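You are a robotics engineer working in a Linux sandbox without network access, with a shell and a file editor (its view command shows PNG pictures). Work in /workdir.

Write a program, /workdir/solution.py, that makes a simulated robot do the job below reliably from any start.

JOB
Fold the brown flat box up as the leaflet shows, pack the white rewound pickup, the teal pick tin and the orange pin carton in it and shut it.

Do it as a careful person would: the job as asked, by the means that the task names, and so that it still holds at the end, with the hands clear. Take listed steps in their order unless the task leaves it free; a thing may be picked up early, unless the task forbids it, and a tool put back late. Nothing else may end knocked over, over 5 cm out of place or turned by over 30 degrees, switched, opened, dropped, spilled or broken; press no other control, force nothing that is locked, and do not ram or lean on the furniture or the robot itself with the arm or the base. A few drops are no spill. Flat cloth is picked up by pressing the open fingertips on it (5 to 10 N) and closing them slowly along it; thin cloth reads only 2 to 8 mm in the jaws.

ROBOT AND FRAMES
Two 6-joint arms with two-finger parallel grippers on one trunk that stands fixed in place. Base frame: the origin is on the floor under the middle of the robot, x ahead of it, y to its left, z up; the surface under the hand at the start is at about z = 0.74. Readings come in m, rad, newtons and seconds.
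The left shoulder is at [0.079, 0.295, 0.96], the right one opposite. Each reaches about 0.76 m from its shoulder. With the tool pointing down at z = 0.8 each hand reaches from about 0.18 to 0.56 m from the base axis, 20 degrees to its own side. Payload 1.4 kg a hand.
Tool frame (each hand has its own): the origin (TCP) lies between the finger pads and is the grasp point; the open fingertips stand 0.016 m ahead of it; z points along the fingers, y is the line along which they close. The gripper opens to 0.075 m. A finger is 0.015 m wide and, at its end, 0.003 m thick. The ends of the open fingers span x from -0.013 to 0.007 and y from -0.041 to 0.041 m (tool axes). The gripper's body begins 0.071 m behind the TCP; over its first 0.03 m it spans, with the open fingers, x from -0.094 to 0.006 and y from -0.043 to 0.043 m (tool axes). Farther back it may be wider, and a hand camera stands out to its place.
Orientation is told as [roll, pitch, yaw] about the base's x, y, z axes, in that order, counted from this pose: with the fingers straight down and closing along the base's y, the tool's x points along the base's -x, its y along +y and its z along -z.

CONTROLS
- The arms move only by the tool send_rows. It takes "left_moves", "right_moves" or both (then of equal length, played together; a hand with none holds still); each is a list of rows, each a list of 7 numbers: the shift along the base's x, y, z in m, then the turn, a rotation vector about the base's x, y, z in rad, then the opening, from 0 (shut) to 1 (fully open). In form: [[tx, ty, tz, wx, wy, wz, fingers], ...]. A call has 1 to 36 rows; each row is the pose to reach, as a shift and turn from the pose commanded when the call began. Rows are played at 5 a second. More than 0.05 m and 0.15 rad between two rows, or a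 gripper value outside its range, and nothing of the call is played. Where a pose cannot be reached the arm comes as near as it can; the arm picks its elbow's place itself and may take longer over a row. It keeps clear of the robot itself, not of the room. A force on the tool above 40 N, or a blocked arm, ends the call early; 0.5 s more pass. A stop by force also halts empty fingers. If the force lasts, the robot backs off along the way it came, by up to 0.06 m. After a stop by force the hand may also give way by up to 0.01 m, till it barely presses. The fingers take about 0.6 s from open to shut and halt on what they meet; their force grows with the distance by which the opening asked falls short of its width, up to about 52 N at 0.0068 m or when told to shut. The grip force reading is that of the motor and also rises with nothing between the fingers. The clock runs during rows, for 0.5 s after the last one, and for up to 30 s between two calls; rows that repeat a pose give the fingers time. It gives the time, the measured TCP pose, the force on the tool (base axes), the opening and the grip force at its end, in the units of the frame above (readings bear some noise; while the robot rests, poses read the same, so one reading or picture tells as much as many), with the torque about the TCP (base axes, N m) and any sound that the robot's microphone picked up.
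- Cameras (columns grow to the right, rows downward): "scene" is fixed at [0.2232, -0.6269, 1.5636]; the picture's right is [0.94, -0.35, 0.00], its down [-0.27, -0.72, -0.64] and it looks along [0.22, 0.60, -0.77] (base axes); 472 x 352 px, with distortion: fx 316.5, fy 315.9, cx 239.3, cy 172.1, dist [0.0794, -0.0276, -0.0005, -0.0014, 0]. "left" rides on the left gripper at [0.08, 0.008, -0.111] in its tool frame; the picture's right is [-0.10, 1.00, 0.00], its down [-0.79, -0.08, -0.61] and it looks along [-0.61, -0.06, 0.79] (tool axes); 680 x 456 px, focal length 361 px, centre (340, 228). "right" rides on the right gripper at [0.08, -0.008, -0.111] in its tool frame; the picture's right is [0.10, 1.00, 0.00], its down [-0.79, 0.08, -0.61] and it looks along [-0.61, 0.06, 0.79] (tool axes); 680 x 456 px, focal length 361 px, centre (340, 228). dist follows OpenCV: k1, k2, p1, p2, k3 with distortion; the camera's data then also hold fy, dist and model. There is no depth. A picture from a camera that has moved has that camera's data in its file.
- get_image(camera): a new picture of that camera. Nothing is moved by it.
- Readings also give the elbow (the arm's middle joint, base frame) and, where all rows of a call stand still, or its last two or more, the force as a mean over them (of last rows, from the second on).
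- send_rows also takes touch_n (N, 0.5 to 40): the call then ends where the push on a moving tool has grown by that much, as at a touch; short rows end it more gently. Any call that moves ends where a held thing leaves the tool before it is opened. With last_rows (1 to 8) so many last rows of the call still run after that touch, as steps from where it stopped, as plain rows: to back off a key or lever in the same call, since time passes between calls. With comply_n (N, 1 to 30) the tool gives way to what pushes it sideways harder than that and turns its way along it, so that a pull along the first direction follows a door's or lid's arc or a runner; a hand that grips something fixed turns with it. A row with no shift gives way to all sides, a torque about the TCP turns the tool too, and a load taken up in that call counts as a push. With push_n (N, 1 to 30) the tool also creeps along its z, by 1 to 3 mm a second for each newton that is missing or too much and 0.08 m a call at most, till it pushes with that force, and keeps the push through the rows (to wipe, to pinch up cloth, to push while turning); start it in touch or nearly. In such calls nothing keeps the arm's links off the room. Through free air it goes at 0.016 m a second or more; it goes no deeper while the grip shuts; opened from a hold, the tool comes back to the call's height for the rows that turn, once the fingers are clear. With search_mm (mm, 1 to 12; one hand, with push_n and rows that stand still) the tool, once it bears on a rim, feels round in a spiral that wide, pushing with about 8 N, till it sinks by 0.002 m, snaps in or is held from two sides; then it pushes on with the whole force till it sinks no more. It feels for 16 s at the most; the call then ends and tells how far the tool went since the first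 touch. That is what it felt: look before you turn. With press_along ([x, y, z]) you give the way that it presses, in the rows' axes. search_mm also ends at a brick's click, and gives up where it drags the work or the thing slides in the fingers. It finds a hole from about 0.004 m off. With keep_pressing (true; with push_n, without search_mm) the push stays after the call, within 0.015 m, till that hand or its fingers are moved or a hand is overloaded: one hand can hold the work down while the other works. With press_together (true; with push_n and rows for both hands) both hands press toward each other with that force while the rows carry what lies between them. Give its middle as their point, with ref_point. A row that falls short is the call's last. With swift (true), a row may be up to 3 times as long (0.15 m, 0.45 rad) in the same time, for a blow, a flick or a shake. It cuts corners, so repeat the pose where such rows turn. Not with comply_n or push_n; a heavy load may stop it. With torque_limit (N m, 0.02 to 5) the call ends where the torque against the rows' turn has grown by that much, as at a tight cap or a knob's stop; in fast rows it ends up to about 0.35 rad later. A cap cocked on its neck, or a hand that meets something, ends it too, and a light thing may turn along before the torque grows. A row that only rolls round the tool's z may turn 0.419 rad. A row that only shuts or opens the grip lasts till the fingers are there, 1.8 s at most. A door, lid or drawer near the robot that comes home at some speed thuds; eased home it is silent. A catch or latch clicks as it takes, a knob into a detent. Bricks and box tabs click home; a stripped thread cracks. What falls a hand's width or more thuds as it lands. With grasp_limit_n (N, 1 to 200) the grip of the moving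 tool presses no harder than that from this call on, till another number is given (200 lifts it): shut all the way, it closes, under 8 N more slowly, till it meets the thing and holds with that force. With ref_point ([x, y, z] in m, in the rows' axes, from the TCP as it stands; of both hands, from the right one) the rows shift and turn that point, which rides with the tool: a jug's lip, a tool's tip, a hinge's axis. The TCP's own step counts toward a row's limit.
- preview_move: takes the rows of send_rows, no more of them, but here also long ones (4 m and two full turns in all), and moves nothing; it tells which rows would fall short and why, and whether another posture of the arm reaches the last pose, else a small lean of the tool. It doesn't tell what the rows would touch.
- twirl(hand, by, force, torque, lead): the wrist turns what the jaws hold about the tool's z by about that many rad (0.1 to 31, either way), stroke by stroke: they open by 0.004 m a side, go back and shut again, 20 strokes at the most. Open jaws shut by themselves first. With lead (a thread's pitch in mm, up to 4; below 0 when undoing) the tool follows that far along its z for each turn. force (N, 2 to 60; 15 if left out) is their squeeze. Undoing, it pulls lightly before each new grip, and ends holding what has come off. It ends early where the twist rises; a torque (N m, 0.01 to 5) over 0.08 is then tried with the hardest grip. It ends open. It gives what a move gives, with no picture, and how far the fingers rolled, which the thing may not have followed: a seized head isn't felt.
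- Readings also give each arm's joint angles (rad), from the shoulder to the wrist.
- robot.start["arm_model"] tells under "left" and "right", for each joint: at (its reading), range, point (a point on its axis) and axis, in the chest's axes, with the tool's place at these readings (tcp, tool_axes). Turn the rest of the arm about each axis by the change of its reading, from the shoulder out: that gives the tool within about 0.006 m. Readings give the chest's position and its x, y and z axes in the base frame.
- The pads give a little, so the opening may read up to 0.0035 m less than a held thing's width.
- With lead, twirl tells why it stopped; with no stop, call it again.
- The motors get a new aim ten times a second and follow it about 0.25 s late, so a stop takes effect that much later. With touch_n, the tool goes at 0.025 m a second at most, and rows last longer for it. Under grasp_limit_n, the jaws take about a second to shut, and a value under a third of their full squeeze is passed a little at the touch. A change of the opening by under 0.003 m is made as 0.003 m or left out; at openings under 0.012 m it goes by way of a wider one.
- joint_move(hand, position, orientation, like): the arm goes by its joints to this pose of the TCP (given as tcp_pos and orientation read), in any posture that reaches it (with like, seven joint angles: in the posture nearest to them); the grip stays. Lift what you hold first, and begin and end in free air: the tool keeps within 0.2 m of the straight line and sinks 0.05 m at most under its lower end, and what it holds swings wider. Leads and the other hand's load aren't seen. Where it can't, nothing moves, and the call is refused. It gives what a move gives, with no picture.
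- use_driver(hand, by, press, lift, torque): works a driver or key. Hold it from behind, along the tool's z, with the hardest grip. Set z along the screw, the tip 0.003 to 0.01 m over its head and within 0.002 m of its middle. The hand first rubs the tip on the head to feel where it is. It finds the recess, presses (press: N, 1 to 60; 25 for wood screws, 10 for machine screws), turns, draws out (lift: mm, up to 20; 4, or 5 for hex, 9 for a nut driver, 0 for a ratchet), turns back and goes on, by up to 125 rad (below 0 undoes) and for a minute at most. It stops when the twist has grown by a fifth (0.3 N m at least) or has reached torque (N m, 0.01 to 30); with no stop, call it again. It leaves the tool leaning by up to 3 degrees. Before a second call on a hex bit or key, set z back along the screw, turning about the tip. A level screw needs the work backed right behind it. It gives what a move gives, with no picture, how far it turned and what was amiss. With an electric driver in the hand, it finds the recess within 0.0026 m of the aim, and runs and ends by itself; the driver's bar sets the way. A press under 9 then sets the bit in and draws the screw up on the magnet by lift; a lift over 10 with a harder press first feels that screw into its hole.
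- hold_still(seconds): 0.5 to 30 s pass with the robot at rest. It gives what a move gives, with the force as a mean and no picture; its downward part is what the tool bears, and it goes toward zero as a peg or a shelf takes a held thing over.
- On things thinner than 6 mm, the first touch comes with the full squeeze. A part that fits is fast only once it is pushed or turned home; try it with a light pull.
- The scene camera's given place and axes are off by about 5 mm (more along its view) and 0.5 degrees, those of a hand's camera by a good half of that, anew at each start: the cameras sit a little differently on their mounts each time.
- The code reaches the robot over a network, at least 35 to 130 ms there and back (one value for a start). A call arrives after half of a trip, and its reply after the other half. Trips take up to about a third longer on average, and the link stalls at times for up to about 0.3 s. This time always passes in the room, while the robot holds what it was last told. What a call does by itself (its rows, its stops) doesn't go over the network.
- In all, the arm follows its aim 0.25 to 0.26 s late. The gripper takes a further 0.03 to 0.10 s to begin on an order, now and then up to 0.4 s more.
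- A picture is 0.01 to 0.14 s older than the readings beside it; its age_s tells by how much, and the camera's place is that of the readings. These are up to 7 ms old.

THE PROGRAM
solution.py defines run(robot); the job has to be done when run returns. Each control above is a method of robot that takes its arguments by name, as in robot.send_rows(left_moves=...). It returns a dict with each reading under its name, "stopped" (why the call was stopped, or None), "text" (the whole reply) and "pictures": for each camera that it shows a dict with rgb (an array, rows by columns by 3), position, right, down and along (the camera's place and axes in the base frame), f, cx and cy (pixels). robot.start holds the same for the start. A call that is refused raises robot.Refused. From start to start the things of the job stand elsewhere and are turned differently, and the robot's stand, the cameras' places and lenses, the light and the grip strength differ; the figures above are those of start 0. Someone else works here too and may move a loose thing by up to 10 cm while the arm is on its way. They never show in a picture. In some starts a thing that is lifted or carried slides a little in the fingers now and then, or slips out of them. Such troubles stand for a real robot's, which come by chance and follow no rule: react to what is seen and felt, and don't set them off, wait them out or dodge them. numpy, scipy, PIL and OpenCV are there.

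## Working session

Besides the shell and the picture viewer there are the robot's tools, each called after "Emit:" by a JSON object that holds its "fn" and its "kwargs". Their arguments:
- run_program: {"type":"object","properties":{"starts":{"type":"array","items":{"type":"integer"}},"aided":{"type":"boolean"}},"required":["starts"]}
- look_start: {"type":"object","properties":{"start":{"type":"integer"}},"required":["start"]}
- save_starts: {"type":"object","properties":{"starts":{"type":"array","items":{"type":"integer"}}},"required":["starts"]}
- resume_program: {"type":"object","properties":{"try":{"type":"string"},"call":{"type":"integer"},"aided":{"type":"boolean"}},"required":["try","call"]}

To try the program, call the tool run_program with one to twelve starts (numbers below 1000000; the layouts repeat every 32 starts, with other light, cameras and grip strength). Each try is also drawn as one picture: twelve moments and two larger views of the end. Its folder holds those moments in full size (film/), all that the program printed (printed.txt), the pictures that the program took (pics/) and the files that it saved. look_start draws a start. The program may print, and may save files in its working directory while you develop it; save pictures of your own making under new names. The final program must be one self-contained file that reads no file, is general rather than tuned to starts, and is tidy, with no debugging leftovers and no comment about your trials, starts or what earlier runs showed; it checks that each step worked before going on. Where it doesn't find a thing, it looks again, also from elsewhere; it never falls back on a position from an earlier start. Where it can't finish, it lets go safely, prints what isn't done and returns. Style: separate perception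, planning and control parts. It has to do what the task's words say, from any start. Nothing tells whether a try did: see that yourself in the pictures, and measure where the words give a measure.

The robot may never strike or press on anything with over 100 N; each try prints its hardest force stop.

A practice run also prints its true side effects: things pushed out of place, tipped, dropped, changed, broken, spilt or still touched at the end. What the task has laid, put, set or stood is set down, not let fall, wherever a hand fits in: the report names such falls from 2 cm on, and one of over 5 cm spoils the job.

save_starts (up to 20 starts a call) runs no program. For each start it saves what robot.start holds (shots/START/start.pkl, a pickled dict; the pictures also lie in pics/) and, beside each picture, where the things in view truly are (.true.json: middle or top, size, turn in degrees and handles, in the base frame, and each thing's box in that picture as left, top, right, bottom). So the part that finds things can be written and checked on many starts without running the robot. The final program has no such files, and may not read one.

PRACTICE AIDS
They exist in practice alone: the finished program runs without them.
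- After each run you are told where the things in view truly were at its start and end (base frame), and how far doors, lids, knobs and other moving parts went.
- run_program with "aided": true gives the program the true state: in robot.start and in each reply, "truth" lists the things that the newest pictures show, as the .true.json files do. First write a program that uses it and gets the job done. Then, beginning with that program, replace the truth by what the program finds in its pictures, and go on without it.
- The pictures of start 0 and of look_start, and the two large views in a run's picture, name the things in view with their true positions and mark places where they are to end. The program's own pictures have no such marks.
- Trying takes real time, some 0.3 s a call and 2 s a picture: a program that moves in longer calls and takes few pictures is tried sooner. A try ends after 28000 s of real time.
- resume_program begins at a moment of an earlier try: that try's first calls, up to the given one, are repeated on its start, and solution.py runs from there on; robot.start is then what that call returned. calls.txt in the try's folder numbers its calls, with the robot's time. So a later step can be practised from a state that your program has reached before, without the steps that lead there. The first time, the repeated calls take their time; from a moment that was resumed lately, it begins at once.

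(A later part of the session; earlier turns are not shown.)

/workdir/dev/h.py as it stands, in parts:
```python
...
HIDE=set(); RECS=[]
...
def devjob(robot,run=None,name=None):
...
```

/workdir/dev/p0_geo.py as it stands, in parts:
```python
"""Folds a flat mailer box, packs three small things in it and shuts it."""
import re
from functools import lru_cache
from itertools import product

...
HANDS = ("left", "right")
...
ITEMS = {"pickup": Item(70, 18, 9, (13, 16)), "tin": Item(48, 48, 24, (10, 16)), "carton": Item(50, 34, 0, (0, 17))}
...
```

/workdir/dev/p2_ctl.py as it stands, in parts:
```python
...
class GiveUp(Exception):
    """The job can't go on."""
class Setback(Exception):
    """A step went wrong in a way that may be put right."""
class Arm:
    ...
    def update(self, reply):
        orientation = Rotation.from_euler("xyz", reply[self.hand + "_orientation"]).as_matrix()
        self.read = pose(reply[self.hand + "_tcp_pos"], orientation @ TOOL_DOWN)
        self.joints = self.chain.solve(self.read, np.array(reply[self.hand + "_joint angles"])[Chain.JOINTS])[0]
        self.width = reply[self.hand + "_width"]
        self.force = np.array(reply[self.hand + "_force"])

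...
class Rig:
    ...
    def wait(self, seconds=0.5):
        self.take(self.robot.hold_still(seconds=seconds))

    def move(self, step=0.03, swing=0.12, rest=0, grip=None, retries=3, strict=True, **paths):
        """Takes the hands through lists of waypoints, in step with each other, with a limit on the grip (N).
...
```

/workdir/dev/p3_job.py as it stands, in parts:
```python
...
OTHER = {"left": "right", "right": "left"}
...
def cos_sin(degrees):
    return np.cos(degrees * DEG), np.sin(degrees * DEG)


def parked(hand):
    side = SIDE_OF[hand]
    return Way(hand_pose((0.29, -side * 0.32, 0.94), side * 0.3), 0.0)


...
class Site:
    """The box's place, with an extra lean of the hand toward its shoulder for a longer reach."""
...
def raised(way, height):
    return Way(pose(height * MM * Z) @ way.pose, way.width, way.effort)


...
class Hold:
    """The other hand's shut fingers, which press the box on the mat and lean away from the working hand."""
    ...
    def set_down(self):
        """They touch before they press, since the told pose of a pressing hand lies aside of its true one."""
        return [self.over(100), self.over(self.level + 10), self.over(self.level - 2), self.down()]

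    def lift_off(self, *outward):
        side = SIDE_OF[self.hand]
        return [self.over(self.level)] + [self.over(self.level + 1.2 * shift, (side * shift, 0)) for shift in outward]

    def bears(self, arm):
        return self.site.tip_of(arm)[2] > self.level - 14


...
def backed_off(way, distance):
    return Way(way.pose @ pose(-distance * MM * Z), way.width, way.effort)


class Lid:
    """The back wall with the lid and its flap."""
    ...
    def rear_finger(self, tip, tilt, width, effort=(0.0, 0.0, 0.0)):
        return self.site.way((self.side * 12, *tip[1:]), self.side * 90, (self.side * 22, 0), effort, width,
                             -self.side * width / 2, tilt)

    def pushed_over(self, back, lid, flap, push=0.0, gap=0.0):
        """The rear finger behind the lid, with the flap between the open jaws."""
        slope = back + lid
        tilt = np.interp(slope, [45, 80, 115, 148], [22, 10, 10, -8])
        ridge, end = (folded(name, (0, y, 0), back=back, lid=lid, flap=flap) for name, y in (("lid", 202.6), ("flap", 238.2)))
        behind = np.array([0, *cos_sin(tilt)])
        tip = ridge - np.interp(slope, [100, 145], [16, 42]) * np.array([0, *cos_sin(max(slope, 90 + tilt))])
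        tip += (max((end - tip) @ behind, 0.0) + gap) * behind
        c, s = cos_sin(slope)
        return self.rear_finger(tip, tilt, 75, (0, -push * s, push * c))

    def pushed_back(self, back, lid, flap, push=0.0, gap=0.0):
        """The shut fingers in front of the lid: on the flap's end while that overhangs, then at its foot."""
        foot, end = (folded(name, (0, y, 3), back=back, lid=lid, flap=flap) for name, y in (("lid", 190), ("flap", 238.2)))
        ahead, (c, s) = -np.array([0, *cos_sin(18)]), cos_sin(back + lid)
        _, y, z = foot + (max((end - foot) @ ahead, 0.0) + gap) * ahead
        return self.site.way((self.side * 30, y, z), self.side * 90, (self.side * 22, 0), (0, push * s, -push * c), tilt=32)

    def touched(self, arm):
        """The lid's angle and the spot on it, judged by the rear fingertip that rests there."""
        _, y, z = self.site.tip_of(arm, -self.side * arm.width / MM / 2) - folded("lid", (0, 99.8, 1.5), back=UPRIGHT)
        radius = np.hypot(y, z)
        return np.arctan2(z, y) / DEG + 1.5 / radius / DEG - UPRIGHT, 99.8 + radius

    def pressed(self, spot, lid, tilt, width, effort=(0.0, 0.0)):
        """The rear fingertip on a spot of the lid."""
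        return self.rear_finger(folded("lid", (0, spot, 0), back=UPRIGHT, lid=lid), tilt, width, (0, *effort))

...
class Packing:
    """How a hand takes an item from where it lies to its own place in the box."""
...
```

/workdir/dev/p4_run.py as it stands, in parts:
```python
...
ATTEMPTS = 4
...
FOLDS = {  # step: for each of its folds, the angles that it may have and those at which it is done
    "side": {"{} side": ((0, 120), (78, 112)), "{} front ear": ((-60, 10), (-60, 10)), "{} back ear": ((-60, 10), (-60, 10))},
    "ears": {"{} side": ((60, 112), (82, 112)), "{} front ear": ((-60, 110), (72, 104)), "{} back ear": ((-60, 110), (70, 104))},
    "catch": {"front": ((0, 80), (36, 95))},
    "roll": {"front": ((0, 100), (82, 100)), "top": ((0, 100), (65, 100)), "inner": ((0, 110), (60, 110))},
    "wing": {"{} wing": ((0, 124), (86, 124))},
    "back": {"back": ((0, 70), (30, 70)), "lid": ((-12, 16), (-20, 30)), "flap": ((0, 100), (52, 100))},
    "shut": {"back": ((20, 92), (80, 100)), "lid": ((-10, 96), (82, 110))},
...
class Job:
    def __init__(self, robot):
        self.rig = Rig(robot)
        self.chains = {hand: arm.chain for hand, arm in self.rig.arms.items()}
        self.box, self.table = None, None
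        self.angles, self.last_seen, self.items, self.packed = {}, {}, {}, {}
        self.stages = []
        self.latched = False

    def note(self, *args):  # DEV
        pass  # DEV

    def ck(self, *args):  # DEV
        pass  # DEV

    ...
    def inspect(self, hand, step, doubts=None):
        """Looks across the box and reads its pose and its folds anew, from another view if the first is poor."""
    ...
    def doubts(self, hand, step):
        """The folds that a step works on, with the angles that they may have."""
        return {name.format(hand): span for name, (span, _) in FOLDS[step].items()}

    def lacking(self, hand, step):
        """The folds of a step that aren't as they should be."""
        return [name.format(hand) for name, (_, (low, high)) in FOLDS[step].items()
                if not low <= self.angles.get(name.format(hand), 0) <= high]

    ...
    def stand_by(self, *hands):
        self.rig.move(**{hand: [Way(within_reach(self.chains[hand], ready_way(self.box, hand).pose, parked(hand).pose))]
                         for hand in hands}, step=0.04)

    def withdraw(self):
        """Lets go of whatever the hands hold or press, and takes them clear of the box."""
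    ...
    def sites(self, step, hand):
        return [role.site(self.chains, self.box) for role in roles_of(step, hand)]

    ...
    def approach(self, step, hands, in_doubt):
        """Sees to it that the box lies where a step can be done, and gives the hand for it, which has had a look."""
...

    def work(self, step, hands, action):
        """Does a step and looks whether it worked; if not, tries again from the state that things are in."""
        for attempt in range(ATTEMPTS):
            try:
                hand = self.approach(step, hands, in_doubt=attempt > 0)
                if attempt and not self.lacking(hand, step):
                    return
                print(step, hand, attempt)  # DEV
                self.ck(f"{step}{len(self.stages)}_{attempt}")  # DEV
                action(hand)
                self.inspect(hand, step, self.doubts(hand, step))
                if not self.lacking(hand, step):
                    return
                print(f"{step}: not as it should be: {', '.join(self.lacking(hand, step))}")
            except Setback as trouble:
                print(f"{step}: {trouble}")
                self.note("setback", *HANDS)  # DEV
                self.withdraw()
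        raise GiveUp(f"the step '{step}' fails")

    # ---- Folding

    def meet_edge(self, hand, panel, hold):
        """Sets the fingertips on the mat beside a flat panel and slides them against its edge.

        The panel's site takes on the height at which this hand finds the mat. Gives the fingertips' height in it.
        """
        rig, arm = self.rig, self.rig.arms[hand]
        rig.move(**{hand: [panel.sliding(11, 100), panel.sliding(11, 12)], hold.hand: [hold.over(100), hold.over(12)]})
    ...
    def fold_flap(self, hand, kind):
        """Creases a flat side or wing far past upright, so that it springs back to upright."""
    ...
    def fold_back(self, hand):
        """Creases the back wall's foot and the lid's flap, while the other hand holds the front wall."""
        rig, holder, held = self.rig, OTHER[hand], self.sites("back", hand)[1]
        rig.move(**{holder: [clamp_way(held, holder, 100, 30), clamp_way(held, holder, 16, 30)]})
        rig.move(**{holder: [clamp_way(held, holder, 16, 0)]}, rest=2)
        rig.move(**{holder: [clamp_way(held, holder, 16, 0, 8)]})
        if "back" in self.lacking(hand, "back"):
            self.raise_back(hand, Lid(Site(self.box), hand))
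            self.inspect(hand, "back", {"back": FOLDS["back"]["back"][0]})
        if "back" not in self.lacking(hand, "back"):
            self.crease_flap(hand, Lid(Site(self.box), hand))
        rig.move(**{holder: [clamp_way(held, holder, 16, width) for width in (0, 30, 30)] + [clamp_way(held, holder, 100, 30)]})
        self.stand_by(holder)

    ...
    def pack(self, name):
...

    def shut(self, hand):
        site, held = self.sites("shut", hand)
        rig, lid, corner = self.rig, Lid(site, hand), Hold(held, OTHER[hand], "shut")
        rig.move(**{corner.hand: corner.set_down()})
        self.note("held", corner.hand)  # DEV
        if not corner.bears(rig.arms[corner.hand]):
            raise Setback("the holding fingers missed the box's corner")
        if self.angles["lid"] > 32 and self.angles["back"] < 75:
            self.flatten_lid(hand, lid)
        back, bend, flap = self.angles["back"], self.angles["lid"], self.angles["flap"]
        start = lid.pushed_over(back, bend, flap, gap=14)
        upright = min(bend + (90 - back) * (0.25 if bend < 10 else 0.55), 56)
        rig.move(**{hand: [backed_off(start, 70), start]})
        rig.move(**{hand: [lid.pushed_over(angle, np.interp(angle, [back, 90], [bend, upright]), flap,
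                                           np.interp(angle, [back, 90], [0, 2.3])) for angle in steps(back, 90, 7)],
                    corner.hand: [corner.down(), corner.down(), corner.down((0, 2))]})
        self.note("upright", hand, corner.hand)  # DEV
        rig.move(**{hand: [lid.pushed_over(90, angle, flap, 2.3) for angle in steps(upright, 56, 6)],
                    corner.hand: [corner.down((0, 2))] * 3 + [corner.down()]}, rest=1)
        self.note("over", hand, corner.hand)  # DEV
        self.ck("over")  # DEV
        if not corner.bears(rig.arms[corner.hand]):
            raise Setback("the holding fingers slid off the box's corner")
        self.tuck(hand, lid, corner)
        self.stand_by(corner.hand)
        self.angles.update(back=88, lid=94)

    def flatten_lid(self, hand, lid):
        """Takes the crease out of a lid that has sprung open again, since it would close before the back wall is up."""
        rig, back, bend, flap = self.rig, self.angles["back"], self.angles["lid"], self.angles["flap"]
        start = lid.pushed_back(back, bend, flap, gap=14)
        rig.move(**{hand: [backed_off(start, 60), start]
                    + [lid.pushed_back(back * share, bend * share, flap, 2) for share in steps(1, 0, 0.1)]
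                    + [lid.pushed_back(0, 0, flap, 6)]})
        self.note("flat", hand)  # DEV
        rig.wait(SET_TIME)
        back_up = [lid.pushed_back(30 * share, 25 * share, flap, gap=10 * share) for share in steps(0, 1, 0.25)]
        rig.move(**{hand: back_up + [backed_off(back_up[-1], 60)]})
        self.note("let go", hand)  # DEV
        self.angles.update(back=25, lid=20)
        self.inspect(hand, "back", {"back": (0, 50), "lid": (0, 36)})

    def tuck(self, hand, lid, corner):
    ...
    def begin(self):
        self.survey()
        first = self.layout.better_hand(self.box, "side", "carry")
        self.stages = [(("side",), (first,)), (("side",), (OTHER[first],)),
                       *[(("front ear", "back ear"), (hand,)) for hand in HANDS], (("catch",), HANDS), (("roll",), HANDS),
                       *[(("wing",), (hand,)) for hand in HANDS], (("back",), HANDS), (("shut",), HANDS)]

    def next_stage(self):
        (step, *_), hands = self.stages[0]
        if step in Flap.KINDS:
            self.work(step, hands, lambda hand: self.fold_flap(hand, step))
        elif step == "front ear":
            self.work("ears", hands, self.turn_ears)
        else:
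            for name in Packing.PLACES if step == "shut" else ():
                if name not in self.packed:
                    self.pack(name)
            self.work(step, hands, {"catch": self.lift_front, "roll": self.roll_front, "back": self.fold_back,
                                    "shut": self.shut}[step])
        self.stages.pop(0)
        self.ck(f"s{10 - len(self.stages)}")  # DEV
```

```bash
cd /workdir; python3 - <<'E'
p='dev/p4_run.py'; s=open(p).read()
a=s.index('    def work(self, step, hands, action):'); b=s.index('    # ---- Folding')
s=s[:a]+s[b:]
a=s.index('    def next_stage(self):')
s=s[:a]+'''    def next_stage(self):
        """Does the first stage that is left and looks whether it worked; if not, it stays first."""
        stage = (first, *_), hands = self.stages[0]
        step = "ears" if first == "front ear" else first
        if self.tries[stage] >= ATTEMPTS:
            raise GiveUp(f"the step '{step}' fails")
        for name in Packing.PLACES if step == "shut" else ():
            if name not in self.packed:
                self.pack(name)
        try:
            hand = self.approach(step, hands, in_doubt=self.tries[stage] > 0)
            if self.tries[stage] == 0 or self.lacking(hand, step):
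                if self.undone_before(step):
                    self.stages.insert(0, ((self.undone_before(step),), HANDS))
                    return
                print(step, hand, self.tries[stage])  # DEV
                self.ck(f"{step}{len(self.stages)}_{self.tries[stage]}")  # DEV
                self.ACTIONS[step](self, hand)
                self.inspect(hand, step, self.doubts(hand, step))
            if self.lacking(hand, step):
                print(f"{step}: not yet as it should be: {', '.join(self.lacking(hand, step))}")
            else:
                self.stages.pop(0)
        except Setback as trouble:
            print(f"{step}: {trouble}")
            self.note("setback", *HANDS)  # DEV
            self.withdraw()
        self.tries[stage] += 1

    def undone_before(self, step):
        """The earlier step that a failed try at this one has undone, if any."""
        front, back, lid = (self.angles.get(name, 0) for name in ("front", "back", "lid"))
        if step == "roll" and front < 28:
            return "catch"
        if step == "shut" and back < 75 and (back < 26 or lid > 32):
            return "back"
        return None

    ACTIONS = {"side": lambda job, hand: job.fold_flap(hand, "side"), "ears": turn_ears, "catch": lift_front,
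               "roll": roll_front, "wing": lambda job, hand: job.fold_flap(hand, "wing"), "back": fold_back, "shut": shut}

    def left_to_do(self):
        steps = [steps[0] for steps, _ in self.stages] if self.box is not None else ["all"]
        return ", ".join(steps + [f"pack the {name}" for name in ITEMS if name not in self.packed])

    def finish(self):
        """Takes the hands clear of everything."""
        if self.box is not None:
            self.withdraw()
        self.rig.move(**{hand: [parked(hand)] for hand in HANDS}, step=0.04, strict=False)


def run(robot):
    job = Job(robot)
    try:
        job.begin()
        while job.stages:
            job.next_stage()
        print("The box is folded, packed and shut.")
    except (GiveUp, Setback, robot.Refused) as trouble:
        print(f"Giving up: {trouble}. Not done: {job.left_to_do()}.")
    job.finish()
'''
s=s.replace("        self.stages = []\n","        self.stages, self.tries = [], Counter()\n")
s=s.replace('''        if self.angles["lid"] > 32 and self.angles["back"] < 75:
            self.flatten_lid(hand, lid)
''','')
s=s.replace('''        site, held = self.sites("shut", hand)
        rig, lid, corner = self.rig, Lid(site, hand), Hold(held, OTHER[hand], "shut")
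        rig.move(**{corner.hand: corner.set_down()})
        self.note("held", corner.hand)  # DEV
        if not corner.bears(rig.arms[corner.hand]):
            raise Setback("the holding fingers missed the box's corner")
''','''        rig, lid, corner = self.rig, Lid(Site(self.box), hand), self.hold_corner(hand)
''')
s=s.replace('''    def shut(self, hand):''','''    def hold_corner(self, hand):
        """The other hand presses on the box's front corner."""
        corner = Hold(self.sites("shut", hand)[1], OTHER[hand], "shut")
        self.rig.move(**{corner.hand: corner.set_down()})
        self.note("held", corner.hand)  # DEV
        if not corner.bears(self.rig.arms[corner.hand]):
            raise Setback("the holding fingers missed the box's corner")
        return corner

    def shut(self, hand):''')
s=s.replace('''    def flatten_lid(self, hand, lid):''','''    def flatten_lid(self, hand):''')
s=s.replace('''        rig, back, bend, flap = self.rig, self.angles["back"], self.angles["lid"], self.angles["flap"]
        start = lid.pushed_back''','''        rig, lid, corner = self.rig, Lid(Site(self.box), hand), self.hold_corner(hand)
        back, bend, flap = self.angles["back"], self.angles["lid"], self.angles["flap"]
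        start = lid.pushed_back''')
s=s.replace('''        back_up = [lid.pushed_back(30 * share, 25 * share, flap, gap=10 * share) for share in steps(0, 1, 0.25)]
        rig.move(**{hand: back_up + [backed_off(back_up[-1], 60)]})
        self.note("let go", hand)  # DEV
        self.angles.update(back=25, lid=20)
        self.inspect(hand, "back", {"back": (0, 50), "lid": (0, 36)})
''','''        back_up = [lid.pushed_back(angle, angle, flap, gap=angle / 2) for angle in steps(0, 18, 6)]
        rig.move(**{hand: back_up + [backed_off(back_up[-1], 70)]})
        rig.move(**{corner.hand: corner.lift_off(10, 50)})
        self.stand_by(corner.hand)
        self.note("let go", hand)  # DEV
        self.angles.update(back=8, lid=10)
        self.inspect(hand, "back")
''')
s=s.replace('''        rig, holder, held = self.rig, OTHER[hand], self.sites("back", hand)[1]
''','''        if self.angles.get("lid", 0) > 32:
            self.flatten_lid(hand)
        rig, holder, held = self.rig, OTHER[hand], self.sites("back", hand)[1]
''')
s=s.replace('''"back": {"back": ((0, 70), (30, 70)), "lid": ((-12, 16), (-20, 30)),''','''"back": {"back": ((0, 70), (30, 70)), "lid": ((-12, 20), (-20, 32)),''')
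s=s.replace('''        return {name.format(hand): span for name, (span, _) in FOLDS[step].items()}
''','''        spans = {name.format(hand): span for name, (span, _) in FOLDS[step].items()}
        return {**spans, "lid": (-10, 70)} if step == "back" and self.angles.get("lid", 0) > 20 else spans
''')
open(p,'w').write(s)
p='dev/p0_geo.py'; s=open(p).read()
s=s.replace("import re\n","import re\nfrom collections import Counter\n")
open(p,'w').write(s)
p='dev/p3_job.py'; s=open(p).read()
s=s.replace('''        c, s = cos_sin(slope)
        return self.rear_finger(tip, tilt, 75, (0, -push * s, push * c))''','''        c, s = cos_sin(slope)
        bite = np.interp(slope, [50, 80], [2.0, 0.0]) * (gap == 0)
        return self.rear_finger(tip, tilt, 75, np.array([0, -push * s, push * c]) - bite * behind)''')
open(p,'w').write(s)
E
cat > solution.py <<'E'
import sys; sys.path.insert(0,'/workdir/dev')
from h import *
import p4_run; p4_run.ATTEMPTS=2
from p4_run import *
HIDE.update({'LS','RS','lfe','rfe','top','IW','FW'})
@main
def run(robot):
    j=devjob(robot,'072_start23','shut1_0'); j.last_seen=dict(j.angles); j.tries=Counter({(('back',),HANDS):1})
    real=Job.tuck
    def fake(j,hand,lid,corner):
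        Job.tuck=real; a,spot=lid.touched(j.rig.arms[hand])
        j.rig.move(**{corner.hand:corner.lift_off(10,50)})
        j.rig.move(**{hand:[lid.pressed(spot,80,-8,75,(0,-4))]},step=.01); j.rig.wait(4); j.note('fake',hand)
        w=lid.pressed(spot,80,-8,75); j.rig.move(**{hand:[w,raised(w,12),raised(w,70)]},step=.01); j.note('off',hand)
    Job.tuck=fake
    while j.stages: j.next_stage()
    j.finish(); j.note('end')
    print('DONE')
E
cat > tmp/sol_full.py <<'E'
import sys; sys.path.insert(0,'/workdir/dev')
from h import *
@main
def run(robot):
    j=devjob(robot); j.begin(); j.ck('s0')
    while j.stages: j.next_stage()
    j.finish(); j.note('end')
    print('DONE')
E
OMP_NUM_THREADS=1 python3 -c "
import sys; sys.path.insert(0,'dev'); import p4_run"
```

```text
(no output)
```

Emit:
{"fn": "resume_program", "kwargs": {"try": "072_start23", "call": 251, "aided": true}}

```text
start 23: the program ran to its end; ended at 874 s after 74 calls; force stops 0; side effects: none; picture: runs/077_start23/film.png
truly, at the start (base frame, m): brown flat box middle [0.388, -0.02, 0.741], turned -92.0 degrees; white rewound pickup middle [0.276, 0.185, 0.749], turned 19.0 degrees; brown flat box inside top [0.39, -0.02, 0.743], turned -92.0 degrees; teal pick tin middle [0.32, -0.238, 0.748], turned 25.0 degrees; orange pin carton middle [0.537, -0.254, 0.748], turned -43.0 degrees; brown flat box left front ear middle [0.311, 0.1, 0.741], turned to -0.0 degrees (shut 90.0, open 0.0); brown flat box inner wall middle [0.261, -0.016, 0.741], turned to -0.0 degrees (shut 90.0, open 0.0); brown flat box wall top middle [0.285, -0.017, 0.741], turned to -0.0 degrees (shut 90.0, open 0.0); brown flat box front wall middle [0.31, -0.018, 0.741], turned to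 -0.0 degrees (shut 90.0, open 0.0); brown flat box left side middle [0.392, 0.098, 0.741], turned to 0.0 degrees (shut 90.0, open 0.0); brown flat box right front ear middle [0.304, -0.136, 0.741], turned to -0.0 degrees (shut 90.0, open 0.0); brown flat box right side middle [0.384, -0.138, 0.741], turned to 0.0 degrees (shut 90.0, open 0.0); brown flat box left back ear middle [0.469, 0.095, 0.741], turned to 0.0 degrees (shut 90.0, open 0.0); brown flat box back wall middle [0.466, -0.023, 0.741], turned to -0.0 degrees (shut 90.0, open 0.0); brown flat box right back ear middle [0.462, -0.14, 0.741], turned to 0.0 degrees (shut 90.0, open 0.0); small valve middle [0.358, -0.379, 0.778], turned -90.0 degrees
truly, at the end (base frame, m): brown flat box inside top [0.392, -0.013, 0.743], turned -91.0 degrees; small valve middle [0.358, -0.379, 0.778], turned -90.0 degrees; rectifier valve middle [0.358, -0.431, 0.794], turned -55.0 degrees; white power plug middle [0.377, 0.326, 0.745], turned 90.0 degrees; small valve middle [0.42, -0.379, 0.778], turned -90.0 degrees; power valve middle [0.42, -0.431, 0.788], turned -70.0 degrees; valve block middle [0.42, -0.405, 0.749], turned -90.0 degrees; small valve middle [0.482, -0.379, 0.778], turned -90.0 degrees; power valve middle [0.482, -0.431, 0.788], turned -120.0 degrees; black amplifier knob middle [0.3, -0.52, 0.749], turned -130.0 degrees; brown flat box right side middle [0.388, -0.109, 0.763], turned to 91.6 degrees (shut 90.0, open 0.0); brown flat box left side middle [0.393, 0.084, 0.763], turned to 89.9 degrees (shut 90.0, open 0.0); brown flat box left lid wing middle [0.398, 0.076, 0.766], turned to 99.8 degrees (shut 90.0, open 0.0); black amplifier knob middle [0.3, -0.58, 0.749], turned -105.0 degrees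; brown flat box wall top middle [0.337, -0.011, 0.785], turned to 89.4 degrees (shut 90.0, open 0.0); pedal board middle [0.489, 0.57, 0.782], turned -90.0 degrees
truly, parts that move: brown flat box left front ear turns from 90 (shut) to 0 (open) degrees: -0 at the start, -0 to -0 on the way, -0 at the end; brown flat box inner wall turns from 90 (shut) to 0 (open) degrees: -0 at the start, -0 to 97.6 on the way, 89.7 at the end; brown flat box wall top turns from 90 (shut) to 0 (open) degrees: -0 at the start, -0 to 89.4 on the way, 89.4 at the end; brown flat box front wall turns from 90 (shut) to 0 (open) degrees: -0 at the start, -0 to 90.6 on the way, 89.3 at the end; brown flat box left side turns from 90 (shut) to 0 (open) degrees: 0 at the start, 0 to 90 on the way, 89.9 at the end; brown flat box right front ear turns from 90 (shut) to 0 (open) degrees: -0 at the start, -0 to -0 on the way, -0 at the end; brown flat box right side turns from 90 (shut) to 0 (open) degrees: 0 at the start, 0 to 91.7 on the way, 91.6 at the end; brown flat box left back ear turns from 90 (shut) to 0 (open) degrees: 0 at the start, 0 to 90.1 on the way, 89.4 at the end
DONE
```

```bash
cd /workdir; cut -c1-200 runs/077_start23/log.txt | tail -n +4
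```

```text
[257] 671s upright: rbe=90 BW=91 lid=18 flap=67 lw=101 rw=98 box[398, -20, 741] -91 t0 |l tip[-12.3, -4.4, 114.5] P[0.6, -3.0, -0.4] w75 |r tip[83.7, -48.9, 46.0] P[-1.5, 2.1, -17.9] w0
[258] 673s over: rbe=90 BW=91 lid=59 flap=67 lw=101 rw=98 box[398, -20, 741] -91 t0 |l tip[-12.2, -31.9, 83.3] P[0.2, -1.6, -0.1] w75 |r tip[83.6, -51.0, 45.9] P[0.6, -0.7, -16.5] w0
[261] 681s fake: lbe=90 BW=91 lid=83 flap=46 lw=101 rw=98 box[398, -19, 741] -91 t0 |l tip[-12.8, -40.0, 59.0] P[0.4, -0.3, -2.7] w75
[262] 684s off: lbe=88 BW=72 lid=59 flap=54 lw=101 rw=98 box[395, -20, 741] -91 t0 |l tip[-12.4, -38.0, 129.0] P[0.8, -0.4, -0.1] w75
  [265] fit shut l n220 s0.93 d[-6.5, -0.2, -2.3] -0.4 BW?=50/72 lid?=48/47 rw=109/98
shut: not yet as it should be: back, lid
  [268] fit shut l n207 s0.94 d[-0.5, 1.1, -2.6] 0.1 BW?=50/72 lid?=48/47 rw=107/98
  [271] fit back r n168 s0.84 d[2.2, 1.2, 1.4] 0.5 BW?=50/52 lid?=70/47 flap?=98/62 rw=104/98
back right 1
[272] 730s held: lbe=87 BW=51 lid=47 flap=62 lw=101 rw=98 box[395, -17, 742] -91 t0 |l tip[-86.1, -49.1, 42.5] P[-0.7, -0.0, -14.0] w0
[273] 735s flat: lbe=83 rbe=87 flap=62 lw=101 rw=98 box[395, -17, 741] -91 t0 |r tip[34.3, 181.3, -2.3] P[-1.3, 0.2, -6.6] w0
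[277] 747s let go: lbe=83 rbe=87 BW=8 lid=10 flap=62 lw=101 rw=98 box[396, -17, 741] -91 t0 |r tip[58.7, 120.7, 115.3] P[1.2, -7.3, 6.0] w0
  [279] fit back r n251 s0.96 d[0.7, 0.7, 1.7] -0.0 rw=109/98 flap=69/62
[284] 764s wing held: lbe=83 rbe=87 BW=7 lid=10 flap=62 rw=98 box[398, -18, 742] -91 t0 |r tip[91.3, 159.5, 27.3] P[-1.2, -0.5, 2.5] w3
[285] 768s up: lbe=90 rbe=90 lid=1 flap=46 lw=101 rw=96 box[390, -22, 743] -95 t1 |r tip[92.3, 25.0, 106.0] P[-3.3, -20.8, 9.4] w3
[288] 777s let go: lbe=86 rbe=88 BW=47 lid=15 flap=53 rw=98 box[398, -17, 742] -91 t0 |r tip[82.3, 51.1, 142.9] P[-0.3, -2.2, 3.9] w30
  [290] fit back r n208 s0.90 d[-0.5, 2.9, 2.6] -0.1 BW?=47/47 rw=111/98 flap=103/53
[292] 791s pinched: lbe=84 rbe=87 BW=35 lid=15 flap=67 lw=101 rw=98 box[398, -17, 741] -90 t0 |r tip[46.2, 156.1, 110.7] P[5.4, -5.3, 10.4] w0
[293] 795s peak: lbe=83 rbe=87 BW=27 lid=14 flap=116 lw=101 rw=98 box[398, -17, 741] -90 t0 |r tip[44.4, 168.9, 101.5] P[-8.8, 14.6, -10.1] w0
[295] 802s flap: lbe=85 rbe=88 BW=40 lid=15 flap=68 rw=98 box[398, -17, 741] -91 t0 |r tip[81.6, 132.2, 152.8] P[3.5, -6.1, 6.1] w20
  [299] fit back r n240 s0.98 d[-2.5, -2.6, -1.4] 0.4 BW?=37/40 lid?=18/15 flap?=68/68 rw=115/98
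  [302] fit shut l n248 s0.97 d[0.2, -1.1, -2.4] -0.5 BW?=36/40 lid?=18/15 lw=119/101
shut left 1
[303] 829s held: lbe=85 rbe=88 BW=40 flap=68 lw=101 rw=98 box[399, -13, 741] -91 t0 |r tip[84.3, -49.8, 45.2] P[-1.9, 0.3, -17.8] w0
[305] 834s upright: rbe=90 BW=90 lid=51 flap=68 lw=101 rw=98 box[399, -12, 741] -91 t0 |l tip[-14.1, -30.3, 89.2] P[0.2, -1.5, 0.2] w75 |r tip[84.3, -48.2, 45.5] P[-3.0, 2.8, -18.2] w0
[306] 836s over: rbe=90 BW=90 lid=60 flap=68 lw=101 rw=98 box[399, -12, 741] -91 t0 |l tip[-14.3, -33.6, 83.0] P[1.0, -0.6, -1.7] w75 |r tip[84.1, -49.4, 45.0] P[-0.1, -0.2, -16.6] w0
[307] 838s bent 2.3 1.5: lbe=89 BW=84 lid=72 flap=98 lw=101 rw=98 box[399, -12, 741] -91 t0 |l tip[-16.1, -18.2, 71.2] P[1.2, 2.1, -1.3] w42
[308] 840s bent 1.4 2.0: lbe=89 BW=84 lid=72 flap=103 lw=101 rw=98 box[399, -12, 741] -91 t0 |l tip[-16.5, -17.3, 71.1] P[1.4, 2.1, -0.9] w39
[310] 843s bent -2.7 2.2: lbe=89 BW=85 lid=77 flap=96 lw=101 rw=98 box[407, -13, 741] -90 t0 |l tip[-15.3, -15.9, 64.5] P[1.0, 1.4, -0.4] w39
[311] 844s bent -1.4 1.6: lbe=89 BW=86 lid=80 flap=93 lw=101 rw=98 box[408, -13, 741] -90 t0 |l tip[-14.1, -18.5, 59.0] P[0.5, 0.5, 0.3] w39
[312] 844s bent -2.4 1.3: lbe=89 BW=86 lid=83 flap=95 lw=101 rw=98 box[408, -13, 741] -90 t0 |l tip[-14.3, -18.5, 54.9] P[1.4, 0.8, -1.2] w39
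[313] 845s dipped -4.9: lbe=89 BW=86 lid=83 flap=104 lw=101 rw=98 box[409, -13, 741] -90 t0 |l tip[-13.1, -16.6, 53.1] P[1.5, 0.2, -2.9] w39
[314] 848s peeled: lbe=89 BW=87 lid=87 flap=91 lw=100 rw=98 box[395, -12, 741] -90 t0 |l tip[-13.3, -24.3, 49.9] P[-0.4, -4.0, 1.3] w57
[315] 849s pressed: lbe=90 rbe=89 BW=87 lid=96 flap=83 lw=100 rw=98 box[391, -13, 741] -91 t0 |l tip[-15.0, -26.9, 44.7] P[0.5, -2.8, -6.0] w62
[317] 858s shut: lbe=89 BW=87 lid=96 flap=83 lw=100 rw=98 box[391, -13, 741] -91 t0 |l tip[-15.0, -34.9, 115.7] P[0.6, -0.5, 1.9] w62
  [320] fit shut l n295 s0.99 d[-5.0, -6.7, -2.3] -0.6 BW?=86/87 lid?=91/96 lbe=80/89 rbe=79/89 flap=68/83
[325] 874s end: rbe=89 lw=100 rw=98 box[391, -13, 741] -91 t0
DONE
```

```bash
cd /workdir; cp tmp/sol_full.py solution.py; sed -i 's/^from h import \*/from h import *\nimport p4_run; p4_run.ATTEMPTS=3/' solution.py
cat solution.py
```

```text
import sys; sys.path.insert(0,'/workdir/dev')
from h import *
import p4_run; p4_run.ATTEMPTS=3
@main
def run(robot):
    j=devjob(robot); j.begin(); j.ck('s0')
    while j.stages: j.next_stage()
    j.finish(); j.note('end')
    print('DONE')
```

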